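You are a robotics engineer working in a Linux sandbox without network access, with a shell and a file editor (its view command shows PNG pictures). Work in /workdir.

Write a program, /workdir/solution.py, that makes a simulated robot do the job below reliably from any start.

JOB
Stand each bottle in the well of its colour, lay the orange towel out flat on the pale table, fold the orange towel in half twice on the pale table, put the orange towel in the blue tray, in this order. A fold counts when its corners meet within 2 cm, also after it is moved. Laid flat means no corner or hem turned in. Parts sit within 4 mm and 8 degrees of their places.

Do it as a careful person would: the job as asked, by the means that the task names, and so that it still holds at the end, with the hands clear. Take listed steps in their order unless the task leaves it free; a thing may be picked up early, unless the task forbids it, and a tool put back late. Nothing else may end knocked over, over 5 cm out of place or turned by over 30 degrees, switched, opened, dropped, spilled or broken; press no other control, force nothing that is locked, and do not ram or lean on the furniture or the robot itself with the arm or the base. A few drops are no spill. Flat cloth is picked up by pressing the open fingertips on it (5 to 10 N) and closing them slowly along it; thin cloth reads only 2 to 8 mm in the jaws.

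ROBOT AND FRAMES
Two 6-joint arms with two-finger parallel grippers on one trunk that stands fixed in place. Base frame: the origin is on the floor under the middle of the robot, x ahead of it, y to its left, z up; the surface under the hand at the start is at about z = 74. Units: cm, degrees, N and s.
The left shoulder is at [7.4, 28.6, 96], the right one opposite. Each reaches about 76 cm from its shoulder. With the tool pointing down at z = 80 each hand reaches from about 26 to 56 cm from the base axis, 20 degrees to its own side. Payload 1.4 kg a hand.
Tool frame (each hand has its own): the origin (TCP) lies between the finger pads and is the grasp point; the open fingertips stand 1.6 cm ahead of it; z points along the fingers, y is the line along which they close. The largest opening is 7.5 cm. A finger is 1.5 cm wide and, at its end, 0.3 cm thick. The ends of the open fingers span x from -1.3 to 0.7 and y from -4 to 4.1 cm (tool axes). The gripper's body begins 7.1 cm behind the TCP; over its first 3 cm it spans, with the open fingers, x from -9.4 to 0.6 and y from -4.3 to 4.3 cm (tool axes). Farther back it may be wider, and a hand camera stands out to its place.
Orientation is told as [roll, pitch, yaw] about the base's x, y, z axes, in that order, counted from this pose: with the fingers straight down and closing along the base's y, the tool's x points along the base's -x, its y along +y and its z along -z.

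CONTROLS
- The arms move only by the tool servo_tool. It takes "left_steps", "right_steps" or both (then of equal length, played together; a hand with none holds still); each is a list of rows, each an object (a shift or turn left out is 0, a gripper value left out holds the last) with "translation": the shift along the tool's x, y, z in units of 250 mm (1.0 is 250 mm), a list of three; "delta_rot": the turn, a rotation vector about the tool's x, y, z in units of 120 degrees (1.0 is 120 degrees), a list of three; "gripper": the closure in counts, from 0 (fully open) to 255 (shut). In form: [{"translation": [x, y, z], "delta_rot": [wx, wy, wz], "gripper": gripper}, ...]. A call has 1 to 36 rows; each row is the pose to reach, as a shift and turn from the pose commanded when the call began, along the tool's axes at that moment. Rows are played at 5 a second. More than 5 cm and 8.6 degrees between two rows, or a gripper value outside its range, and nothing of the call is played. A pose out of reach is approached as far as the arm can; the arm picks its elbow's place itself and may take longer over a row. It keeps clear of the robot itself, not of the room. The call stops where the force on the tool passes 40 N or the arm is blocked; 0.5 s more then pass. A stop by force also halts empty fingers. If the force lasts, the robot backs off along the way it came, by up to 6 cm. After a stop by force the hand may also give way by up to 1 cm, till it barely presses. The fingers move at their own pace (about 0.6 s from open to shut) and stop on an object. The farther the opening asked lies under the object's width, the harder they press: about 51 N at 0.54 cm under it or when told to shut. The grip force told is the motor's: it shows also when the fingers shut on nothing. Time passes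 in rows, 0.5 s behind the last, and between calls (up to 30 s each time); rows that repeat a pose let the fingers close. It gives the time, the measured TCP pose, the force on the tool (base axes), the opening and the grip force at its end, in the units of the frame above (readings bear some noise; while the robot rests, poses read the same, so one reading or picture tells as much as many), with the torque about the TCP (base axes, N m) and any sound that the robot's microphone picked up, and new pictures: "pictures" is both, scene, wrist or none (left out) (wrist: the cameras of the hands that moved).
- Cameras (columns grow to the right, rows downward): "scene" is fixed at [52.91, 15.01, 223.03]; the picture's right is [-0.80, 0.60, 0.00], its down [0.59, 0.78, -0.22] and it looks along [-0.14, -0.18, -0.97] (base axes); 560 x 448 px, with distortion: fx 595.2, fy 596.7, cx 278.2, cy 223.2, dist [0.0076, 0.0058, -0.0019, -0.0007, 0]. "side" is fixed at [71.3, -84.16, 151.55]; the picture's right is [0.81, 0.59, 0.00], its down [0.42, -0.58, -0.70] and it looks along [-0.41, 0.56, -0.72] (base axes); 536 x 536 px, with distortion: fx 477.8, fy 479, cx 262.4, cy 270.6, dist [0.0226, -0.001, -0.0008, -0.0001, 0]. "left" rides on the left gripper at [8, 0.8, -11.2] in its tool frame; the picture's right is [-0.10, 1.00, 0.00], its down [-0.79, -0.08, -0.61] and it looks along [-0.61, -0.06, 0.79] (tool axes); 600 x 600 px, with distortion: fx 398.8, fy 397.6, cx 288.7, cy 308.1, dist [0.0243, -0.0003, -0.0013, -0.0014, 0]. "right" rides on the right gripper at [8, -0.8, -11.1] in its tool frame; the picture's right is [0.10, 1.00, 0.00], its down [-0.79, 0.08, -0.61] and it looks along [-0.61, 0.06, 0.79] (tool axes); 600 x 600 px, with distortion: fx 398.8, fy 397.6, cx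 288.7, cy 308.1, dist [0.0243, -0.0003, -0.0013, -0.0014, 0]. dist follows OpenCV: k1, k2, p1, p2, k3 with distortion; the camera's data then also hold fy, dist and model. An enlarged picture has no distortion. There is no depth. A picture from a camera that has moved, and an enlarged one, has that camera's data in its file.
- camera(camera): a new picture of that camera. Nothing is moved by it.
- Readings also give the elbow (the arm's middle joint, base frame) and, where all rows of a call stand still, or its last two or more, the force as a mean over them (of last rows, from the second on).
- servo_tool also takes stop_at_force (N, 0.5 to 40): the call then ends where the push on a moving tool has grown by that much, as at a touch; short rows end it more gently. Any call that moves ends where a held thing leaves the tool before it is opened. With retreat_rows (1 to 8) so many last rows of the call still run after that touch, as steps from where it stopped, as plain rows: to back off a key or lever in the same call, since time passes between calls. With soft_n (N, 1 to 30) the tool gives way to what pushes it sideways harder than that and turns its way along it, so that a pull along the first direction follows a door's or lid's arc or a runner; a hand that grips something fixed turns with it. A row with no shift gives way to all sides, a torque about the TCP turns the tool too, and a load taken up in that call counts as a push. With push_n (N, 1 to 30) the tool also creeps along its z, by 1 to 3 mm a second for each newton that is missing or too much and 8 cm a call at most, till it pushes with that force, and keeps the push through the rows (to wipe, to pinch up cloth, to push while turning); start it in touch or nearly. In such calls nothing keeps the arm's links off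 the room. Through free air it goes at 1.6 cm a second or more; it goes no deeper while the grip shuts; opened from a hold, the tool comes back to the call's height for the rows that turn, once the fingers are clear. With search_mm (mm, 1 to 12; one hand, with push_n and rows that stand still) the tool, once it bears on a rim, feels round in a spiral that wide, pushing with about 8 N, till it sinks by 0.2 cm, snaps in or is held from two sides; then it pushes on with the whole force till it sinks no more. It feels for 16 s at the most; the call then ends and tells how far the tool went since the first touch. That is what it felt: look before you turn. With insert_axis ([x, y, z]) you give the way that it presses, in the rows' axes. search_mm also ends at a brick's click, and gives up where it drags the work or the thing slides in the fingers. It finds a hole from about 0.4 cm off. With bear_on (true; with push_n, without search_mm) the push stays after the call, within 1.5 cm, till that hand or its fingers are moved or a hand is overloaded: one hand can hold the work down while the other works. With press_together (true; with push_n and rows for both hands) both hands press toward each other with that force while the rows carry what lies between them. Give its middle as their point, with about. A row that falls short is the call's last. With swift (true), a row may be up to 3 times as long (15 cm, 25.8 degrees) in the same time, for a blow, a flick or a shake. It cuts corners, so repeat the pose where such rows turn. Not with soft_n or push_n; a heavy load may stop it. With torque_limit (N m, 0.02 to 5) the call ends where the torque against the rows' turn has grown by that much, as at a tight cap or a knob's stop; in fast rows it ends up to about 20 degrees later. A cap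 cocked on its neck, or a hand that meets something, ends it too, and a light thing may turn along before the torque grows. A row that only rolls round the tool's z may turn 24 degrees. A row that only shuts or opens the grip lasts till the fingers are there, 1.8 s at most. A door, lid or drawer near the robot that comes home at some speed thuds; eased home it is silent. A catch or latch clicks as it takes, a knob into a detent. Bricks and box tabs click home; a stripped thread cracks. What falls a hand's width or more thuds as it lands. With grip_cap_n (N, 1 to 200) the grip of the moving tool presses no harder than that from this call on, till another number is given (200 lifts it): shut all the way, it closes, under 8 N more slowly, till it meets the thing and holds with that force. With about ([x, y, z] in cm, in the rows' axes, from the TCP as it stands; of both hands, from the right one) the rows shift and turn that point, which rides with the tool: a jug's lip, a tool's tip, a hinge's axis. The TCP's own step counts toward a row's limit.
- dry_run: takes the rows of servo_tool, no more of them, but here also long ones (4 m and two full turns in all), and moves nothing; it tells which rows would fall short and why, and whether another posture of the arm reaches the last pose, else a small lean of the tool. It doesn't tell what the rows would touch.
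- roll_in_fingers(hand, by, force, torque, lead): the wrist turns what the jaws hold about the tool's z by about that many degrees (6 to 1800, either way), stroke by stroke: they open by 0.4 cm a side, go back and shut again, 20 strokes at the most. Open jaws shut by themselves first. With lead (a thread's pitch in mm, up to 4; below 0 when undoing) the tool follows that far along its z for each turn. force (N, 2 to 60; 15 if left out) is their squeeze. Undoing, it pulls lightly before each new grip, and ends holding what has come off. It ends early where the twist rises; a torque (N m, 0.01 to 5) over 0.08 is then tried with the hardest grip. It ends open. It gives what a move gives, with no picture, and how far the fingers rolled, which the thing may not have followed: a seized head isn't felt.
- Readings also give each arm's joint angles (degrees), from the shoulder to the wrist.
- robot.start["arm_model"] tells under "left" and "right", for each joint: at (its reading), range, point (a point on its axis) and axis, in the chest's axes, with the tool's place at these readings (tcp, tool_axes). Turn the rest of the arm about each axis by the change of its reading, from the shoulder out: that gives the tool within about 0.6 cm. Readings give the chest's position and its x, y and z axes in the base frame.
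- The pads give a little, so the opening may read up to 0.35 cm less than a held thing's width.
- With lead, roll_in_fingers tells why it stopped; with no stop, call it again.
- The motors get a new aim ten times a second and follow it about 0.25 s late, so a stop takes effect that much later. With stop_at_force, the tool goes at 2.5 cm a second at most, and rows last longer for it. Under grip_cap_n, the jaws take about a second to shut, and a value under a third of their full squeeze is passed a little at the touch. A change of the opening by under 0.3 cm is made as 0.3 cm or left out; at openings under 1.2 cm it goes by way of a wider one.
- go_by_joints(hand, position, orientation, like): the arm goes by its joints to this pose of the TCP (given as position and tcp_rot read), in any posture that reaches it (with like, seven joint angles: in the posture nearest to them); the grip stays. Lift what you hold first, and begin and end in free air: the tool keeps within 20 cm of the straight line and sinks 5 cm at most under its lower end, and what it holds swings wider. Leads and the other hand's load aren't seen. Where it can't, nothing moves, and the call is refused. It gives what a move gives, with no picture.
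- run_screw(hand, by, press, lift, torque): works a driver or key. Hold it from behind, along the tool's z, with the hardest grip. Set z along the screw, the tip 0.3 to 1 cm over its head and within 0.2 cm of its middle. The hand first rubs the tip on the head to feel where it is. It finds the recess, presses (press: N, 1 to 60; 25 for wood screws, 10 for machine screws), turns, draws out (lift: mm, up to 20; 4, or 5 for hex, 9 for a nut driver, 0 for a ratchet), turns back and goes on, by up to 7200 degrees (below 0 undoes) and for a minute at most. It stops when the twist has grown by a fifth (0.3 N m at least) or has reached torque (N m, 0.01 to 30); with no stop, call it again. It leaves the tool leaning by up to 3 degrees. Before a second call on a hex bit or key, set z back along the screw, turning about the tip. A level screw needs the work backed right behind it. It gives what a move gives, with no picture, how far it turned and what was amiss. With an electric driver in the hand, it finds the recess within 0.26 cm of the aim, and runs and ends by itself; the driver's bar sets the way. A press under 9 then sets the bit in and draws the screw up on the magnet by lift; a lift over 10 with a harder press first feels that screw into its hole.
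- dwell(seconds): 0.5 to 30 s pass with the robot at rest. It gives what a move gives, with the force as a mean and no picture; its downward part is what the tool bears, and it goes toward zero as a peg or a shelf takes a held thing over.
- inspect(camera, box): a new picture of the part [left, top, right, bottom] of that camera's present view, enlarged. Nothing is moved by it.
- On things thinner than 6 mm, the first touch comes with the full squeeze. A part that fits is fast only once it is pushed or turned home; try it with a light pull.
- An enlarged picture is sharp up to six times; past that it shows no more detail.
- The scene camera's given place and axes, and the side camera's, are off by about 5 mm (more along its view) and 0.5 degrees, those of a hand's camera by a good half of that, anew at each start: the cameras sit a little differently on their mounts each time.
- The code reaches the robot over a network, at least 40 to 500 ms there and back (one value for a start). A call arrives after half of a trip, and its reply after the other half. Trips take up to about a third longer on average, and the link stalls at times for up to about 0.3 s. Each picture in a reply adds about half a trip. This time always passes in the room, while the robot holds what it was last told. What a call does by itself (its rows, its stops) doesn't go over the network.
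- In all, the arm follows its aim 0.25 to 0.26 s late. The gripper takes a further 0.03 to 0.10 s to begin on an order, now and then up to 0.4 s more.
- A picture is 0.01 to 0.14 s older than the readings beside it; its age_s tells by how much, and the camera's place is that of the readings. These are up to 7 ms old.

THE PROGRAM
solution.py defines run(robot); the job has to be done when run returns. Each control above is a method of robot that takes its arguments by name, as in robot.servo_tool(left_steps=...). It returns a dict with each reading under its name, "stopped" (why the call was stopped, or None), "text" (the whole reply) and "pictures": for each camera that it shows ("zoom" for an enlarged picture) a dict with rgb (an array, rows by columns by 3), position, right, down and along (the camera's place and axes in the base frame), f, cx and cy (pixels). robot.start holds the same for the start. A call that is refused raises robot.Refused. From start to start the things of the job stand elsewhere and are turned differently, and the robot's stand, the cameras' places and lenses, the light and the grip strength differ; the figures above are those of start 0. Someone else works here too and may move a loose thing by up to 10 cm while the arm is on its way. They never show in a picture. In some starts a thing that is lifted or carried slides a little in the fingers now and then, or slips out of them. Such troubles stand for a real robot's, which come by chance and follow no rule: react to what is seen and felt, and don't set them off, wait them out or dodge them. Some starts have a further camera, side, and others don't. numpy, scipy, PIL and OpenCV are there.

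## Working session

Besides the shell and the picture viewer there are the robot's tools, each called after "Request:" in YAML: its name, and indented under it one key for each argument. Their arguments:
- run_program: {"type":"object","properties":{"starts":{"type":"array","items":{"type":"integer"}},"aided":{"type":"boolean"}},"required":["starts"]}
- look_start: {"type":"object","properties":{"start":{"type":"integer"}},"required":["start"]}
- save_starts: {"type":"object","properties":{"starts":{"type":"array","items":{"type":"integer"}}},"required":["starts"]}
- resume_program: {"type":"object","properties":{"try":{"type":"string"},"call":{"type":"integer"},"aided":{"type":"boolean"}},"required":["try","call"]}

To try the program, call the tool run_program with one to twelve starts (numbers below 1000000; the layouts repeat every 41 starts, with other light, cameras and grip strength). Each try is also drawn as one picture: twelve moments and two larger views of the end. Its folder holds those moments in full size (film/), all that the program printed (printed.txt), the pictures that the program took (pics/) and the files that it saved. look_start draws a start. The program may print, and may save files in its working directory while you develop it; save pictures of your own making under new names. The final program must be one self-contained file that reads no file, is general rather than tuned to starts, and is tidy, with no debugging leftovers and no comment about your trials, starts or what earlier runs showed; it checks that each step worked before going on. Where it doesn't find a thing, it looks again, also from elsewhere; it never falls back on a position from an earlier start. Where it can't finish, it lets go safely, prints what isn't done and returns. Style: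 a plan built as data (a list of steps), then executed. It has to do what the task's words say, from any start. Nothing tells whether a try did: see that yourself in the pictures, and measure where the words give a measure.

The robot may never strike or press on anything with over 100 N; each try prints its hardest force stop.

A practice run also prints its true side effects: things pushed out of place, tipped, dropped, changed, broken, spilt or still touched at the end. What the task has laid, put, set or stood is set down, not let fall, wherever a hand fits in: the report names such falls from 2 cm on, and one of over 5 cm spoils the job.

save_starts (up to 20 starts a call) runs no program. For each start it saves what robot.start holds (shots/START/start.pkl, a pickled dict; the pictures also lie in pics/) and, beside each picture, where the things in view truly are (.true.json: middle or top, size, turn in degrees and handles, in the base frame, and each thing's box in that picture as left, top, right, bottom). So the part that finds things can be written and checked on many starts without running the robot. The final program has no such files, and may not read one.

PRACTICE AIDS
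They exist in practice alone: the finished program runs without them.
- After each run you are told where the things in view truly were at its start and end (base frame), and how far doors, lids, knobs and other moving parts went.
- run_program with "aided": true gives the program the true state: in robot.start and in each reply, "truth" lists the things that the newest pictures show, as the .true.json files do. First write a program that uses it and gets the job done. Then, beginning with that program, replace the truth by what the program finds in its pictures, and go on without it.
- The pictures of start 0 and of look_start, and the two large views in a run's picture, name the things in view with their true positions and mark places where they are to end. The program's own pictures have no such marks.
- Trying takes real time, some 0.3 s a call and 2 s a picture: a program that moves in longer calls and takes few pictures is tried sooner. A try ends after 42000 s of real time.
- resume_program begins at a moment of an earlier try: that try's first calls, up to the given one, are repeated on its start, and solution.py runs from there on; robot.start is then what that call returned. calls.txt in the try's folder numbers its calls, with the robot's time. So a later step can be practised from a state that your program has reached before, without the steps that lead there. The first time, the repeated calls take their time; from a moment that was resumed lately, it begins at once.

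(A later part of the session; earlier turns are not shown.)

```bash
cd /workdir && cat src/p4_see.py && cat dev/v.py dev/b1.py && cat src/p9_job.py src/all.py
```

```text
# ---------------------------------------------------------------- seeing rigid things

COLOURS = ("red", "purple", "yellow", "blue", "green")
# Hue, its tolerance and the least saturation, on logarithmic colour ratios.
HUES = {"red": (8, 20, 0.55), "purple": (-55, 25, 0.33), "yellow": (85, 13, 0.6),
        "blue": (-138, 26, 0.25), "green": (135, 22, 0.55), "orange": (49, 19, 0.52),
        "pale blue": (-157, 14, 0.22)}
TABLE = Grid((12, -85), (88, 64), 0.25)
BENCH = Grid((13, -12), (64, 64), 0.125)
DIRECTIONS = circle(1, count=36)[:, :2].T

BOTTLE_RADIUS, BOTTLE_HEIGHT = 1.45, 8.0
BOTTLE = np.vstack([circle(1.3), circle(1.42, 0.15), circle(1.42, 5.8), circle(0.83, 7.95)])
HOLDER_SIZE, BOARD_SIZE, TRAY_SIZE = np.array([[24.4, 5.6, 2.8], [26, 19, 0.9], [33, 24, 3.5]])
BOARD_Z = TABLE_Z + BOARD_SIZE[2]
WELLS = np.outer(np.arange(-2, 3), [4.8, 0, 0])
RING_RADIUS, WELL_DEPTH = 1.91, 2.3
TRAY = np.vstack([corner + circle(2.2, z) for corner in rectangle(*TRAY_SIZE[:2] - 4.4)
                  for z in (2.0, TRAY_SIZE[2])])

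# The pose of the holder's top face, and the place on it of each colour's well.
Holder = namedtuple("Holder", "pose wells")


def tint(view):
    return -np.diff(np.log(blurred(view.rgb, 0.7) * view.balance + 8), axis=-1) - [0.04, 0.08]


def coloured(view, colour, strength=1.0):
    hue, tolerance, least = HUES[colour]
    # Where strong light overexposes the towel, it pales and turns yellowish.
    tints, glare = tint(view), (view.rgb[..., 0] > 248) & (colour == "orange")
    return ((abs(wrapped(bearing(tints) - hue - 10 * glare)) < tolerance)
            & (norm(tints) > strength * least - 0.15 * glare))


def mask_from_above(view, mask, grid, z=TABLE_Z):
    return view.from_above(mask.astype(np.float32), grid, z) > 0.5


def broad_patches(view, colour):
    """Where a scene view shows more of a colour than a bottle has, with a margin."""
    broad = morph(mask_from_above(view, coloured(view, colour), TABLE), cv2.MORPH_ERODE, 9)
    return sample(morph(broad, cv2.MORPH_DILATE, 18), TABLE.pixel(view.table_points())) > 0.5


def wooden(view):
    tints = tint(view)
    return ((abs(bearing(tints) - 65) < 25) & (abs(norm(tints) - 0.33) < 0.2)
            & (view.rgb[..., 1] * view.balance[1] > 55) & ~coloured(view, "orange"))


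def moved(pose, change):
    """A pose that is shifted along the base's axes and turned about its own."""
    return Pose(pose.p + change[:3], pose.R @ turn_by(change[3:]))


def fit_outline(view, mask, shape, guess, spread, hidden=None):
    """The misfit and the pose at which a convex shape has the outline of the mask.

    spread tells how far each of the pose's six values may be from the guess.
    """
    outline = cv2.convexHull(np.argwhere(mask)[:, ::-1])[:, 0]
    seen = outline @ DIRECTIONS
    unseen = view.rgb.max(-1) == 0 if hidden is None else hidden | (view.rgb.max(-1) == 0)
    unseen[[0, -1]] = unseen[:, [0, -1]] = True
    cut_off = sample(morph(unseen, cv2.MORPH_DILATE, 3), outline[seen.argmax(0)]) > 0
    scale = norm(guess.p - view.pose.p) / view.K[0, 0]

    def misses(values):
        points = placed(moved(guess, values * spread), shape)
        over = (view.pixel(points) @ DIRECTIONS).max(0) - seen.max(0) - 0.3
        return np.where(cut_off, np.minimum(over, 0), over)

    values = least_squares(lambda v: np.r_[misses(v) / 1.5, v], np.zeros(6), loss="soft_l1",
                           max_nfev=25).x
    return scale * np.sqrt(np.mean(misses(values) ** 2)), moved(guess, values * spread)


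def ring_masks(view, grid, z):
    """For each colour, its thin traces on a grid."""
    masks = [mask_from_above(view, coloured(view, colour), grid, z) for colour in COLOURS]
    radius = round(0.45 / grid.step)
    return [mask & ~morph(morph(mask, cv2.MORPH_ERODE, radius), cv2.MORPH_DILATE, radius + 2)
            for mask in masks]


def find_holder(view):
    top = BOARD_Z + HOLDER_SIZE[2]
    off_ring = abs(norm(Grid.around([0, 0], 2.7, BENCH.step).points(0)) - RING_RADIUS)
    kernel = (off_ring < 0.25) / np.sum(off_ring < 0.25)
    rings = np.stack([cv2.filter2D(mask.astype(np.float32), -1, kernel)
                      for mask in ring_masks(view, BENCH, top)], -1)
    best = rings.max(-1)
    middles = BENCH.point(np.c_[np.unravel_index(np.argsort(-best, None)[:400], best.shape)], top)
    rows = middles[:, None, None] + WELLS @ turn_by(-np.arange(180)[:, None] * UP)
    scores = sample(best, BENCH.pixel(rows).reshape(len(middles), -1, 2)).reshape(-1, 5).sum(-1)
    if scores.max() < 1.0:
        raise Trouble("the bottle holder is not in sight")
    row = rows.reshape(-1, 5, 3)[scores.argmax()]
    order = linear_sum_assignment(-sample(rings, BENCH.pixel(row)))[1]
    wells = {COLOURS[k]: well for k, well in zip(order, WELLS)}
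    return fit_holder(view, Holder(frame(row[2], bearing(row[4] - row[0])), wells))


def fit_holder(view, holder):
    """The holder where this view shows its rings, which must be near where they are expected."""
    grid = Grid.around(holder.pose.p, 13.5, 0.06)
    spread = np.array([0.7, 0.7, 0.25, 1.0, 2.0, 2.0])
    traces = [grid.point(np.argwhere(mask)[::3], holder.pose.p[2])
              for mask in ring_masks(view, grid, holder.pose.p[2])]
    wells = np.repeat([holder.wells[colour] for colour in COLOURS], list(map(len, traces)), axis=0)
    rays = np.vstack(traces) - view.pose.p

    def off_ring(values):
        pose = moved(holder.pose, values * spread)
        eye, slopes = local(pose, view.pose.p), rays @ pose.R
        return norm(eye - slopes * eye[2] / slopes[:, 2:] - wells) - RING_RADIUS

    values = np.zeros(6)
    for band in (1.2, 0.6, 0.35):
        near = abs(off_ring(values)) < band
        if near.sum() < 250:
            raise Trouble("the bottle holder is not where it was")
        weights = near * 40 / norm(rays)
        values = least_squares(lambda v: np.r_[weights * off_ring(v), v], values).x
    if near.sum() < 0.75 * np.sum(abs(off_ring(values)) < 0.8):
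        raise Trouble("the bottle holder is not where it was")
    dbg("holder fit", near.sum(), np.sum(abs(off_ring(values)) < 0.8), off_ring(values)[near].std(), values * spread)  #dbg
    return holder._replace(pose=moved(holder.pose, values * spread))


def fit_bottle(view, colour, holder, region, fit, barred=False):
    """The pose that fit gives for a bottle within the hull of some points.

    Its label cuts a bottle's picture in pieces, but not every piece nearby need be one of them.
    """
    mask = coloured(view, colour) & (hull_mask(view.rgb.shape, view.pixel(region)) > barred)
    well = holder.wells[colour]
    scale = view.K[0, 0] / norm(placed(holder.pose, well) - view.pose.p)
    ring = np.vstack([well + circle(2.7), well + rectangle(4, 5.6) - 2.5 * UP])
    mask &= (~hull_mask(mask.shape, view.pixel(placed(holder.pose, ring)))
             | morph(mask, cv2.MORPH_OPEN, int(np.ceil(0.33 * scale))))
    scale = view.K[0, 0] / norm(np.mean(region, axis=0) - view.pose.p)
    parts = patches(mask, 0.25 * scale ** 2)
    if not parts or parts[0].sum() < 2 * scale ** 2:
        raise Trouble(f"the {colour} bottle is not in sight")
    apart = cv2.distanceTransform((~parts[0]).astype(np.uint8), cv2.DIST_L2, 3) / scale
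    parts = sorted((part for part in parts if apart[part].min() < 3.8), key=lambda part: apart[part].min())
    masks = np.cumsum(parts, axis=0) > 0
    fits = [fit(mask) for mask in masks]
    best = np.argmin([misfit - mask.sum() / masks[-1].sum() for mask, (misfit, _) in zip(masks, fits)])
    dbg("pieces", colour, [round(float(fit[0]), 2) for fit in fits], best)  #dbg
    if fits[best][0] > 0.65:
        raise Trouble(f"the {colour} bottle cannot be made out")
    return fits[best][1]


def lying_pose(spot, facing):
    return Pose(spot + BOTTLE_RADIUS * UP - BOTTLE_HEIGHT / 2 * heading(facing),
                turn_by(np.multiply.outer(facing, UP)) @ turn("y", 90))


def stands(bottle):
    return bottle.R[2, 2] > 0.7


def refit_bottle(view, mask, guess, hidden=None):
    """Fit a resting bottle, which can only be shifted and turned on what bears it."""
    spread = np.array([3, 3, 0, 0 if stands(guess) else 30, 0, 0])
    return fit_outline(view, mask, BOTTLE, guess, spread, hidden)


def shows_seated(view, room, colour):
    """Whether a bottle's top shows over its well, if only palely where it glints."""
    top = placed(room.over_well(colour, -WELL_DEPTH), np.vstack([circle(1, 6.1), circle(0.6, 7.5)]))
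    return sample(coloured(view, colour, 0.45), view.pixel(top)).mean() > 0.75


def find_bottle(room, colour, view):
    """The pose of a bottle: its origin is the middle of its bottom, and z points to its cap."""
    others = np.any([coloured(view, other) for other in COLOURS if other != colour], axis=0)

    def fit(mask):
        pixels = np.argwhere(mask)[:, ::-1]
        foot, trace = view.point(pixels.mean(0), BOARD_Z + 3.8), view.point(pixels, TABLE_Z + BOTTLE_RADIUS)
        along = bearing(np.linalg.eigh(np.cov(trace.T))[1][:, 2])
        foot, spot = (at_height(point, room.ground(point)) for point in (foot, trace.mean(0)))
        guesses = [frame(foot, 0), lying_pose(spot, along), lying_pose(spot, along + 180)]
        pose = min((refit_bottle(view, mask, guess, others) for guess in guesses), key=itemgetter(0))[1]
        level = room.ground(placed(pose, 3 * UP)) + BOTTLE_RADIUS * (not stands(pose))
        return refit_bottle(view, mask, Pose(at_height(pose.p, level), pose.R), others)

    if shows_seated(view, room, colour):
        return room.over_well(colour, -WELL_DEPTH)
    region = placed(room.wall, rectangle(90, 100) + [0, -50.1, 2])
    pose = fit_bottle(view, colour, room.holder, region, fit, broad_patches(view, "pale blue"))
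    dbg("bottle", colour, pose.p, pose.R[:, 2])  #dbg
    return pose


def find_board(view, holder):
    """The pose of the board along which the holder lies, from its four faint edges."""
    grid = Grid.around(holder.pose.p, 38, 0.2)
    bare = morph(mask_from_above(view, wooden(view), grid, BOARD_Z), cv2.MORPH_ERODE, 3)
    shades = np.dstack([np.log(view.rgb.mean(2) + 8), 3 * tint(view)]).astype(np.float32)
    shades = blurred(view.from_above(shades, grid, BOARD_Z), 1.0)
    slopes = [bare[..., None] * np.clip(np.gradient(shades, axis=k), -0.03, 0.03) for k in (0, 1)]
    cells = np.round(BOARD_SIZE[:2] / grid.step).astype(int)
    offsets = grid.points(0) - at_height(holder.pose.p, 0)
    candidates = []
    for yaw in bearing(holder.pose.R[:, 0]) + np.arange(-36, 37, 1.5):
        R = turn("z", yaw)
        pixels = grid.pixel(holder.pose.p + offsets @ R.T)
        score = -9.0 * (norm(offsets) > 20)
        for k, window in enumerate([(cells[1], 1), (1, cells[0])]):
            across = sample(R[0, k] * slopes[0] + R[1, k] * slopes[1], pixels)
            edge = np.sqrt(norm(cv2.blur(across, window)))
            score += np.roll(edge, cells[k] // 2, k) + np.roll(edge, -cells[k] // 2, k)
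        middle = holder.pose.p + R @ offsets.reshape(-1, 3)[score.argmax()]
        candidates.append((score.max(), Pose(at_height(middle, TABLE_Z), R)))
    return max(candidates, key=itemgetter(0))[1]


def find_wall(view):
    """A frame at the table's left end, where a wall stands; its y points into the wall."""
    wood = morph(mask_from_above(view, wooden(view), TABLE), cv2.MORPH_OPEN, 3)
    top = (patches(wood) or [wood])[0]
    rows = np.arange(30, 200, 5)
    ends = TABLE.point(np.c_[rows, top.shape[1] - top[rows, ::-1].argmax(1)])
    lines = [frame(end, facing) for end in ends for facing in range(-4, 5)]

    def support(line):
        beyond = local(line, ends)[:, 1]
        return np.sum(abs(beyond) < 0.3) - 2 * np.sum(beyond > 1)

    return max(lines, key=support)


def find_tray(view, hidden):
    region = hull_mask(view.rgb.shape, view.pixel(TABLE.corners()))
    scale = view.K[0, 0] / (view.pose.p[2] - TABLE_Z)
    parts = patches(morph(coloured(view, "pale blue") & region, cv2.MORPH_OPEN, 2), 12 * scale ** 2)
    if not parts or parts[0].sum() < 80 * scale ** 2:
        raise Trouble("the blue tray is not in sight")
    # An arm or the towel may cut the tray's picture in pieces.
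    middles = [np.argwhere(part).mean(0) / scale for part in parts]
    mask = np.any([part for part, at in zip(parts, middles) if norm(at - middles[0]) < 32], axis=0)
    trace = view.point(np.argwhere(mask)[:, ::-1], TABLE_Z + TRAY_SIZE[2])
    middle, _, yaw = cv2.minAreaRect(trace[:, :2].astype(np.float32))
    misfit, pose = min((fit_outline(view, mask, TRAY, frame(at_height(middle, TABLE_Z), facing),
                                    np.array([20, 20, 0, 0, 0, 60]), hidden | coloured(view, "orange"))
                        for facing in (0, yaw, yaw + 90)), key=itemgetter(0))
    dbg("tray", misfit, pose.p, bearing(pose.R[:, 0]))  #dbg
    if misfit > 0.8:
        raise Trouble("the blue tray cannot be made out")
    # The tray is only ever turned to the right, so this range of bearings keeps its two ends apart.
    return frame(pose.p, (bearing(pose.R[:, 0]) + 125) % 180 - 125)


def slab(pose, size, rounding=0.0, berth=0.0):
    return Box(shifted(pose, size[2] / 2 * UP), size / 2 - rounding, rounding, berth)


def tray_walls(tray):
    length, width, height = TRAY_SIZE
    return [slab(shifted(tray, tray.R @ [x * length / 2, y * width / 2, 0]),
                 np.array([abs(y) * length, abs(x) * width, height]) + 0.2)
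            for x, y in ((1, 0), (-1, 0), (0, 1), (0, -1))]


class Room:
    """What is known of the things of the job."""

    def __init__(self):
        self.wall = self.board = self.tray = self.tray_home = self.holder = self.held = None
        self.bottles, self.tries, self.calibrated = {}, Counter(), False
        # Points of the towel, its outline and its top layer's, and how it was last handled.
        self.cloth, self.towel, self.top = np.zeros((0, 3)), None, None
        self.misses, self.laid, self.lead, self.layers = 0, None, "right", 1
        # The corners under a fold that is yet to be measured, the far corners' places layer by
        # layer, and the widest gap between them.
        self.under, self.stack, self.gap = None, np.zeros((1, 2, 2)), np.inf

    def in_tray(self):
        """The share of the towel's outline that lies within the tray."""
        if not (self.towel and self.tray):
            return 0.0
        return np.all(abs(local(self.tray, self.towel.points))[:, :2] < TRAY_SIZE[:2] / 2, axis=1).mean()

    def off_towel(self, points):
        return np.min(norm(points[:, None] - self.cloth), axis=1, initial=99)

    def ground(self, point):
        on_board = np.all(abs(local(self.board, point))[..., :2] < BOARD_SIZE[:2] / 2 + 0.7, -1)
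        return np.where(on_board, BOARD_Z, TABLE_Z)

    def over_well(self, colour, height, facing=0):
        pose, wells = self.holder
        return Pose(placed(pose, wells[colour] + height * UP), pose.R @ turn("z", facing))

    def seated(self, colour):
        bottle = self.bottles.get(colour)
        return bool(bottle and norm(bottle.p - self.over_well(colour, -WELL_DEPTH).p) < 0.7)

    def obstacles(self, but=()):
        berth = 1.2 * all(map(self.seated, COLOURS))
        boxes = {colour: Box(Pose(placed(bottle, 4 * UP), bottle.R), 2.8 * UP, BOTTLE_RADIUS, berth)
                 for colour, bottle in self.bottles.items()}
        if self.wall:
            boxes["wall"] = slab(shifted(self.wall, [0, 5, -10]), np.array([200, 10, 200]))
        if self.holder:
            boxes["holder"] = slab(shifted(self.holder.pose, -HOLDER_SIZE[2] * UP), HOLDER_SIZE)
        if self.board:
            boxes["board"] = slab(self.board, BOARD_SIZE)
        if self.tray:
            boxes["tray"] = slab(self.tray, TRAY_SIZE, 0.5, 0.8)
        if "tray" not in but and self.in_tray() > 0.4:
            return self.obstacles([*but, "tray"]) + tray_walls(self.tray)
        return [box for name, box in boxes.items() if name not in but]


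#!/usr/bin/env python3
# v.py run cols size first last [name]: views from views.pkl
import sys,glob,cv2
sys.path.insert(0,'/workdir/dev')
from common import *
def views(run):
    import sol
    out=[]
    with open(f'/workdir/runs/{run}/views.pkl','rb') as f:
        while True:
            try: d=pickle.load(f)
            except EOFError: break
            v=sol.View(cv2.imdecode(d['jpg'],1),d['K'],sol.Pose(*d['pose']));v.balance=d['balance'];v.n=d['n'];v.name=d['name'];v.truth=d['truth'];v.tools={h:sol.Pose(*p) for h,p in d['tools'].items()};v.openings=d['openings'];out.append(v)
    return out
if __name__=='__main__':
    a=sys.argv;V=[v for v in views(a[1]) if int(a[4])<=v.n<=int(a[5]) and (len(a)<7 or v.name in a[6:])]
    montage([v.rgb for v in V],int(a[2]),'/workdir/viz/a.jpg',[v.n for v in V],int(a[3]));print(len(V))
# offline: bottle plans from truth on all saved starts
import sys,time; sys.path.insert(0,'/workdir/dev')
from fake import *
import common
def true_room(s):
    T=common.truth(s);room=Room();h=T['white bottle holder']
    room.holder=Holder(frame(np.array(h['centre'])+1.4*UP,h['yaw']),dict(zip(COLOURS,WELLS)))
    b=T['small project board'];room.board=frame(at_height(b['centre'],74),b['yaw'])
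    v=View.of(load(s)['pictures']['scene']);v.balance=WOOD/wood_grain(v)[2];room.wall=find_wall(v)
    t=T.get('blue tray') or T.get('towel tray')
    if t: room.tray=frame(at_height(t.get('centre',t.get('top')),74),t['yaw']+90)
    for c in COLOURS:
        t=T.get(c+' treatment bottle')
        if not t: continue
        if t['centre'][2]>77: room.bottles[c]=frame(at_height(t['centre'],74.9),0)
        else:
            d=t['yaw']+90
            if heading(d)@(np.array(t['centre'])-b['centre'])<0: d+=180
            room.bottles[c]=lying_pose(at_height(t['centre'],74),d)
    return room
if __name__=='__main__':
    for s in map(int,sys.argv[1:]) if sys.argv[1:] else range(30):
        room=true_room(s);rig=Rig(Fake(s));out=[];t=time.time()
        for c in bottle_order(room):
            if c not in room.bottles: continue
            for k in range(4):
                if stands(room.bottles[c]):
                    places=stacked([room.over_well(c,-WELL_DEPTH,y) for y in YAWS])
                    cost,tr=plan_transfer(rig,room,c,range(-40,41,10),YAWS,4.4,places);tag='I'
                else:
                    cost,tr=plan_righting(rig,room,c);tag='S' if tr and stands(tr.place) else 'L'
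                if np.isinf(cost): out.append('%s%s INF'%(tag,c[0]));break
                out.append('%s%s %.1f%s %d%s'%(tag,c[0],cost,'' if tr.hand=='left' else 'R',round(np.degrees(np.arccos(np.clip(-tr.grip.R[2,2],-1,1)))),'n' if tr.opening<4 else ''))
                room.bottles[c]=tr.place
                if tag=='I': break
        print(s,'wall %.0f'%room.wall.p[1],' | '.join(out),'%.1fs'%(time.time()-t))
# ---------------------------------------------------------------- the job

# act makes one attempt and looks at its outcome, and done judges that outcome. After a mishap,
# recover puts down what the hands hold and looks afresh. needs is the step whose outcome this one
# builds on, and after are steps that go before it but that it can do without.
Step = namedtuple("Step", "name act done recover attempts needs after", defaults=[None, ()])


def recover_bottles(rig, room):
    if not holds_bottle(rig, room):
        room.held = None
        rig.set_jaws(HANDS, 3.9, grip_cap_n=200)
    survey_bench(rig, room)
    if room.held:
        park_bottle(rig, room)


def recover_towel(rig, room):
    """Lay down whatever cloth the hands still hold, and look at it afresh."""
    tips = {hand: rig.arms[hand].tip for hand in holding(rig)}
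    top = max((tip[2] for tip in tips.values()), default=TABLE_Z)
    tips = {hand: tip for hand, tip in tips.items() if tip[2] > top - 12}
    with contextlib.suppress(Trouble):
        for hand in set(HANDS) - set(tips):
            rig.set_jaws([hand], 5.0, rest=2)
            raise_hands(rig, room.obstacles(), [hand])
            if top > TABLE_Z + 24:
                make_way(rig, hand, room.obstacles())
        if tips:
            way = placed(plan_lane(room.obstacles())[1], [30, 0, 0]) - np.mean(list(tips.values()), 0)
            way *= top > TABLE_Z + 24
            carry(rig, [({hand: Pose(at_height(tip + along * way, tip[2] + down * (TABLE_Z + 3.5 - tip[2])),
                                     rig.arms[hand].aim.R) for hand, tip in tips.items()}, 40)
                        for along, down in ((0.7, 0.3), (1, 1))], room.obstacles(but=["tray"]), speed=12)
    rig.set_jaws(HANDS, 5.0)
    survey_towel(rig, room)


def empty_hands(rig, room):
    (recover_bottles if room.held else recover_towel)(rig, room)


def hands_are_clear(rig, room):
    return not room.held and all(arm.opening > 3 and arm.tip[2] > TRAVEL_Z - 3 for arm in rig.arms.values())


def build_plan(rig):
    """The steps of the job, in their order."""
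    ready = Step("calibrate the arms and the cameras", calibrate, lambda room: room.calibrated,
                 lambda rig, room: raise_hands(rig, []), 3)
    bench = Step("find the bottles' holder", survey_bench, lambda room: room.holder,
                 recover_bottles, 3, ready)
    bottles = Step("stand each bottle in its well", seat_next_bottle, all_seated,
                   recover_bottles, 30, bench)
    found = Step("find the towel and the tray", survey_towel, lambda room: room.towel and room.tray,
                 recover_towel, 3, bench)
    roomy = Step("make room for the towel", make_room, has_room, recover_towel, 8)
    flat = Step("lay the towel out flat", flatten_towel, lies_flat, recover_towel, 30,
                found, [bottles, roomy])
    halved = Step("fold the towel in half", partial(fold_towel, FIRST_FOLD), is_halved,
                  recover_towel, 16, flat, [bottles])
    quartered = Step("fold the towel in half again", partial(fold_towel, SECOND_FOLD), is_quartered,
                     recover_towel, 12, halved)
    fetched = Step("bring the tray up to the towel", fetch_tray, partial(tray_is_near, rig),
                   recover_towel, 16, quartered)
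    stowed = Step("put the towel in the tray", put_in_tray, is_stowed, recover_towel, 12,
                  fetched, [bottles])
    tidy = Step("put the tray back", lambda rig, room: move_tray(rig, room, room.tray_home),
                lambda room: not room.tray_home or tray_is_at(room, room.tray_home, 2.5), recover_towel, 6)
    clear = Step("leave the hands empty and clear", empty_hands, partial(hands_are_clear, rig), empty_hands, 2)
    kept = Step("leave the towel in the tray with its corners within 2 cm", None,
                lambda room: is_stowed(room) and room.gap <= FOLD_TOLERANCE, None, 0)
    return [ready, bench, bottles, found, flat, halved, quartered, stowed, tidy, clear, kept]


def attempt(rig, room, name, action):
    """Run an action; gives what went wrong, if anything did."""
    try:
        action(rig, room)
    except Exception as trouble:
        print(f"{name}: {trouble}")
        dbg("TROUBLE", trouble, "" if isinstance(trouble, Trouble) else traceback.format_exc())  #dbg
        return str(trouble)
    return None


def carry_out(rig, room, step):
    """Attempt a step until it is done, making good the steps that go before it if need be."""
    while not step.done(room):
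        if room.tries[step.name] >= step.attempts or step.needs and not carry_out(rig, room, step.needs):
            return False
        for earlier in step.after:
            carry_out(rig, room, earlier)
        room.tries[step.name] += 1
        dbg("STEP", step.name, room.tries[step.name]); dbg_cap(60 if "flat" in step.name else 200)  #dbg
        mishap, declined, rig.declined = attempt(rig, room, step.name, step.act), rig.declined, 0
        for _ in range(3):
            if not mishap or not attempt(rig, room, step.name, step.recover):
                break
        rig.declined = declined + 1 if mishap == OUT_OF_REACH else 0
    return True


def run(robot):
    rig, room, undone = Rig(robot), Room(), []
    for step in build_plan(rig):
        if step.needs in undone or not carry_out(rig, room, step):
            undone.append(step)
    print("Not done: " + "; ".join(step.name for step in undone) if undone else "The job is done.")

CAP=800
```

```bash
cd /workdir && cat src/dbg.py && cat dev/fake.py && ls runs | tail -15 && ls runs/080_start9 && cat dev/w2.py
```

```text
# ---- development only
import pickle, traceback, sys, time
np.set_printoptions(precision=2, suppress=True, linewidth=220)
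_LOG = open('log.txt', 'w', buffering=1)
_S = dict(n=0, t=0, truth={}, views=0, last=None)
def _f(x): return round(float(x), 2) if isinstance(x, (float, np.floating)) else x
def dbg(*a): print('[%d %.0fs]' % (_S['n'], _S['t']), *map(_f, a), file=_LOG)
def dbg_move(rig, hand, goal, reply, options):
    arm = rig.arms[hand]
    dbg('   mv', hand[0], 'tip', arm.tip, 'err', arm.read.p - goal.p, norm(turn_vector(goal.R.T @ arm.read.R)), 'F', arm.force, 'w', arm.opening, options or '', reply['stopped'] or '',
        [l for l in reply['text'].split('\n') if not l.startswith(('left_', 'right_', 'chest', 'time', 'left joints', 'right joints', 'stopped in'))] or '')
def dbg_view(rig, view, name):
    _S['views'] += 1
    view.id = _S['n']
    with open('views.pkl', 'ab') as f:
        pickle.dump(dict(n=_S['n'], name=name, jpg=cv2.imencode('.jpg', view.rgb, [1, 97, cv2.IMWRITE_JPEG_SAMPLING_FACTOR, cv2.IMWRITE_JPEG_SAMPLING_FACTOR_444])[1], K=view.K, pose=tuple(view.pose), balance=view.balance, truth=dict(_S['truth']),
                         tools={h: tuple(a.pose) for h, a in rig.arms.items()}, openings={h: a.opening for h, a in rig.arms.items()}), f)
def dbg_img(name, rgb): cv2.imwrite('d%03d_%s.jpg' % (_S['n'], name), np.ascontiguousarray(rgb[..., ::-1]))
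def truth(name): return _S['truth'].get(name)
def _take_truth(reply):
    for t in reply.get('truth') or []: _S['truth'][t['name']] = t
_call = Rig.call
def _logged(self, control, **k):
    _S['n'] += 1
    reply = _call(self, control, **k)
    _S['t'] = reply.get('time', _S['t']); _S['last'] = reply
    _take_truth(reply)
    return reply
Rig.call = _logged
def save_cal(rig):
    pickle.dump(dict(errors={h: a.errors for h, a in rig.arms.items()}, scene=tuple(rig.scene.pose), balance=rig.balance), open('cal.pkl', 'wb'))
def dbg_bottle(view, mask, pose, room):
    im = view.rgb.copy(); im[morph(mask, cv2.MORPH_GRADIENT, 1) & mask] = (0, 255, 255)
    cv2.polylines(im, [cv2.convexHull(np.round(view.pixel(placed(pose, BOTTLE))).astype(np.int32))], True, (255, 0, 255), 1)
    for w in WELLS: cv2.polylines(im, [np.round(np.clip(view.pixel(placed(room.holder.pose, w + circle(2.125))), -9000, 9000)).astype(np.int32)], True, (0, 0, 0), 1)
    dbg_img('b', im)

def _true_towel():
    t = truth('orange towel')
    if not t: return ''
    c = np.array(t['own_corners'])
    return ('TRUE', c.ravel(), 'top', t['top_z'], 'open', t['lies_open'], 'gaps03,12,01,23', np.array([norm((c[a] - c[b])[:2]) for a, b in ((0, 3), (1, 2), (0, 1), (2, 3))]))
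def dbg_towel(room):
    s = fit_sheet(room.towel)
    dbg('TOWEL area', area_within(room.towel.points), 'at', s.pose.p[:2], bearing(s.pose.R[:, 0]), 'sides', s.sides, 'ragged', s.ragged, 'flaws', [round(c.flaw, 1).item() for c in find_corners(room.towel)])
    dbg('     ', *_true_towel())
    if room.top is not None:
        H = fit_sheet(room.towel).pose; dbg('TOP', area_within(room.top.points) / area_within(room.towel.points), *(corner_reach(room.towel.points, H, 2.6) - corner_reach(room.top.points, H)), room.layers, room.gap)
PICS = False
def dbg_side(rig, r=24):
    if not PICS or _S.get('side') is False: return
    try:
        if 'side' not in _S: _S['side'] = rig.call('camera', camera='side')['pictures']['side']
        p = np.mean([rig.arms[h].tip for h in holding(rig) or HANDS], axis=0); p[2] = (p[2] + 74) / 2
        v = View.of(_S['side']); px = v.pixel(p + circle(r)); c = px.mean(0); s = max(np.ptp(px, axis=0).max() / 2, 45)
        c = np.clip(c, s, np.array(v.rgb.shape[1::-1]) - s)
        dbg_img('side', rig.call('inspect', camera='side', box=[int(c[0] - s), int(c[1] - s), int(c[0] + s), int(c[1] + s)])['pictures']['zoom']['rgb'])
        dbg('     ', *_true_towel())
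    except Trouble: _S['side'] = False
def dbg_hold(rig, side=False):
    if not PICS: return
    for h in holding(rig): rig.hand_view(h)
    if side: dbg_side(rig, 18)
    else: dbg('     ', *_true_towel())
CAP = 900
class Capped(BaseException): pass
def dbg_cap(more=0):
    if _S['t'] > CAP + more: raise Capped
_run, _calibrate = run, calibrate
def calibrate(rig, room): _calibrate(rig, room); save_cal(rig)
def run(robot):
    _take_truth(robot.start)
    try: _run(robot)
    except Capped: print('capped')
def dbg_lowest(view, mask, ray):
    im = view.rgb.copy(); im[morph(mask, cv2.MORPH_GRADIENT, 1) & mask] = (0, 255, 255)
    cv2.circle(im, tuple(int(v) for v in view.pixel(view.pose.p + 20 * ray)), 9, (255, 0, 255), 2)
    dbg_img('low', im[::-1, ::-1])
# offline stand-in for the robot: ideal servo, no physics
from sol import *
import sol,pickle
from common import load
class Fake:
    class Refused(Exception): pass
    def __init__(s,start): s.start=load(start);s.r={k:v for k,v in s.start.items() if k!='pictures'};s.t=0;s.hold=0.5
    def dwell(s,seconds): s.t+=seconds;return dict(s.r,stopped=None,text="",time=s.t)
    def servo_tool(s,**k):
        for h in HANDS:
            st=k.get(h+'_steps')
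            if not st: continue
            assert len(st)<=36
            p=np.array(s.r[h+'_position'],float);R=turn('xyz',s.r[h+'_tcp_rot'])@FINGERS_DOWN;lp,lR=p,R
            for row in st:
                q,Q=p+R@np.array(row['translation'])*25,R@turn_by(np.array(row['delta_rot'])*120)
                assert norm(q-lp)<5 and norm(turn_vector(lR.T@Q))<8.6,(norm(q-lp),norm(turn_vector(lR.T@Q)))
                j=inverse(h,Pose(q,Q));sl=np.minimum(j-JOINT_RANGE[:,0],JOINT_RANGE[:,1]-j).min();cl=clearance(h,Pose(q,Q),[],4.)
                if sl<-.5 or cl<-.2: print('  !!',h,q,j,'slack %.1f clear %.1f'%(sl,cl))
                lp,lR=q,Q
                if 'gripper' in row: s.r[h+'_grip_width']=max(s.hold,7.5*(1-row['gripper']/255))
            s.r[h+'_position']=lp;s.r[h+'_tcp_rot']=Rotation.from_matrix(lR@FINGERS_DOWN).as_euler('xyz',degrees=True);n=len(st)
        s.t+=n/5+.5
        return dict(s.r,stopped=None,text='',time=s.t)
079_start6
079_start7
079_start9
080_start1
080_start10
080_start11
080_start12
080_start13
080_start2
080_start3
080_start4
080_start5
080_start6
080_start7
080_start9
cal.pkl
calls.txt
d027_b.jpg
d043_b.jpg
d059_b.jpg
d078_b.jpg
d094_b.jpg
d108_b.jpg
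d119_b.jpg
d127_b.jpg
d135_b.jpg
d143_b.jpg
d151_b.jpg
d159_b.jpg
d167_b.jpg
d175_b.jpg
d183_b.jpg
d191_b.jpg
d199_b.jpg
d207_b.jpg
d215_b.jpg
d223_b.jpg
d231_b.jpg
d239_b.jpg
d247_b.jpg
d255_b.jpg
d263_b.jpg
d271_b.jpg
d279_b.jpg
d287_b.jpg
d295_b.jpg
d303_b.jpg
d311_b.jpg
d330_low.jpg
d332_low.jpg
d334_low.jpg
d356_low.jpg
d358_low.jpg
film
film.png
log.txt
pics
printed.txt
solution.py
views.pkl
# offline: tray fetch, put, return
import sys,time,os; sys.path.insert(0,'/workdir/dev');os.chdir('/tmp')
from b1 import *
sol.make_room=0
def sheet(pose,l,w):
    r=placed(pose,rectangle(l,w));P=np.vstack([np.linspace(a,b,int(norm(a-b)*4),endpoint=False) for a,b in zip(r,np.roll(r,-1,0))]);return Outline(P,np.ones(len(P),bool))
sol.VERBOSE=os.environ.get("V")
sol.survey_towel=lambda rig,room,h=0:(raise_hands(rig,room.obstacles()),clear_view(rig,WORK_AREA.points(),room.obstacles()))
sol.confirm_towel=lambda *a:0;sol.see_tray=lambda *a:room.tray;Rig.look=lambda *a:0
_dbg=sol.dbg
def dbg2(*a):
    _dbg(*a)
    if a[0] in('tray way','tray grip','fetch','take corners'): out.append(a[0][-4:]+' '+' '.join('%.1f'%x if i==0 or a[0]=='tray way' and i>2 else '%d'%x for i,x in enumerate(a[1:]) if isinstance(x,(float,np.floating))))
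    if a[0]=="fetch": out.append(str(a[1].round(1)))
    if a[0]=="  carry" and a[2]>6: out.append('carry %.1f'%a[2])
sol.dbg=dbg2;sol.PICS=False;sol._true_towel=lambda:''
for s in map(int,sys.argv[1:]):
    room=true_room(s);room.bottles={c:room.over_well(c,-WELL_DEPTH) for c in COLOURS};F=Fake(s);rig=Rig(F)
    room.tray=frame(room.tray.p,(bearing(room.tray.R[:,0])+90)%180-90);out=[];t0=time.time()
    def do(n,f):
        out.append('|')
        try: sol.survey_towel(rig,room);f()
        except Trouble as e: out.append('!!'+n+str(e))
    room.towel=sheet(frame(at_height(common.truth(s)['orange towel']['centre'],74),0),20,20)
    by=0 if spare_room(room,room.tray)>3.6 else next((by for by in (3, 4.5, 6, 7.5, 9) if spare_room(room, tray_aside(room,by)) > 4.3), 10)
    if by: g=tray_aside(room,by);do('push',lambda:move_tray(rig,room,g));room.tray=g
    gap,lane=plan_lane(room.obstacles())
    room.towel=sheet(Pose(placed(lane,[float(os.environ.get('X',27)),0,0]),lane.R),11.2,29.4);F.hold=1.2;room.layers=4
    g=before_towel(room,15,-2);do('fetch',lambda:fetch_tray(rig,room));room.tray=g;out[:]=[o for i,o in enumerate(out) if not(o.startswith(' way') and i+1<len(out) and out[i+1].startswith('etch'))]
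    do('put',lambda:put_in_tray(rig,room));room.towel=sheet(over_tray(g),11.2,29.4)
    if room.tray_home: do('back',lambda:move_tray(rig,room,room.tray_home))
    print(s,by,lane.p[:2].round(),bearing(lane.R[:,0]).round(),*out,'%.0fs %.0fcpu'%(F.t,time.time()-t0),flush=True)
```

```bash
cd /workdir && python3 dev/build.py all && cat > dev/r1.py <<'E'
# regression of find_bottle on saved scene views
import sys,time,re; sys.path.insert(0,'/workdir/dev')
from v import views
from sol import *
import sol
for run in sys.argv[1:]:
    V=views(run);room=Room();log=open(f'/workdir/runs/{run}/log.txt').read()
    ns=sorted({int(m) for m in re.findall(r'\[(\d+) \d+s\] bottle ',log)})
    out=[]
    for v in V:
        if v.name!='scene': continue
        if room.wall is None and v.rgb.shape[0]>0 and v.n>=ns[0]-3:
            try: room.wall=find_wall(v)
            except Exception as e: print(e)
        if v.n not in ns: continue
        try: room.holder=find_holder(v)
        except Trouble as e: out.append(f'{v.n} {e}');continue
        room.board=find_board(v,room.holder)
        ht=np.array(v.truth['white bottle holder']['centre']);off=room.holder.pose.p-ht;off[2]=0
        o=f'{v.n}:'
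        for c in COLOURS:
            t=v.truth.get(c+' treatment bottle')
            try:
                b=find_bottle(room,c,v);e=norm((placed(b,4*UP)-off-t['centre'])[:2]) if t else -1
                tr=t and t['centre'][2]>77
                o+=' %s%s%.1f%s'%(c[0],'S' if stands(b) else 'L',e,'' if (tr==stands(b) and e<0.8) else '!!')
            except Trouble as e: o+=' %s-?'%c[0]
        out.append(o)
    print(run,len(out));print('\n'.join('   '+o for o in out[:8]))
E
timeout 550 python3 dev/r1.py 080_start9 080_start1 080_start10 080_start11 080_start12 080_start13 080_start2 080_start3 080_start4 080_start5 080_start6 080_start7 2>&1 | tail -60
```

```text
2817 lines
080_start9 29
   24: rL0.1 pS0.1 yS0.1 bS0.2 gS0.1
   117: rL0.3 pS0.2 yS0.1 bS0.1 gS0.3
   125: rL0.3 pS0.2 yS0.1 bS0.1 gS0.3
   133: rL0.3 pS0.2 yS0.1 bS0.1 gS0.3
   141: rL0.3 pS0.2 yS0.1 bS0.1 gS0.3
   149: rL0.3 pS0.2 yS0.1 bS0.1 gS0.3
   157: rL0.3 pS0.2 yS0.1 bS0.1 gS0.3
   165: rL0.3 pS0.2 yS0.1 bS0.1 gS0.3
080_start1 1
   24: rS0.0 pL0.1 yS0.1 bS0.1 gL0.2
080_start10 3
   24: rS0.1 pL0.2 yL0.2 bS0.2 gS0.1
   63: rS0.3 pL0.2 yL0.2 bS0.2 gS0.1
   99: rS0.3 pL0.2 yL0.2 bS0.2 gS0.2
080_start11 2
   24: rS0.4 pS0.1 yS0.2 bS0.4 gS0.3
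   83: rS0.1 pS0.3 yS0.2 bS0.5 gS0.2
080_start12 2
   24: rL0.1 pS0.1 yS0.1 bL0.0 gS0.1
   107: rS0.1 pS0.2 yS0.2 bL0.1 gS0.2
080_start13 3
   24: rS0.1 pL0.2 yS0.1 bL0.2 gS0.1
   140: rS0.1 pS0.0 yS0.1 bL0.2 gS0.1
   176: rS0.1 pS0.0 yS0.1 bS0.1 gS0.1
080_start2 1
   24: rS0.5 pL0.8!! yS0.6 bL1.0!! gS0.4
080_start3 3
   24: rS0.4 pS0.7 yS0.6 bL0.6 gS0.6
   34: rL0.7 pS0.7 yS0.6 bL0.6 gS0.6
   123: rL1.0!! pS0.1 yS0.1 bL0.6 gS0.6
080_start4 2
   24: rS0.1 pL0.1 yL0.2 bS0.2 gS0.2
   123: rS0.1 pS0.1 yL0.2 bS0.1 gS0.2
080_start5 1
   24: rL0.2 pL0.1 yL0.2 bS0.3 gS0.1
080_start6 2
   24: rS0.1 pS0.1 yS0.0 bL0.2 gS0.1
   96: rS0.1 pS0.2 yS0.1 bL0.1 gS0.0
080_start7 1
   24: rS0.2 pS0.3 yL0.3 bL0.3 gS0.2
```

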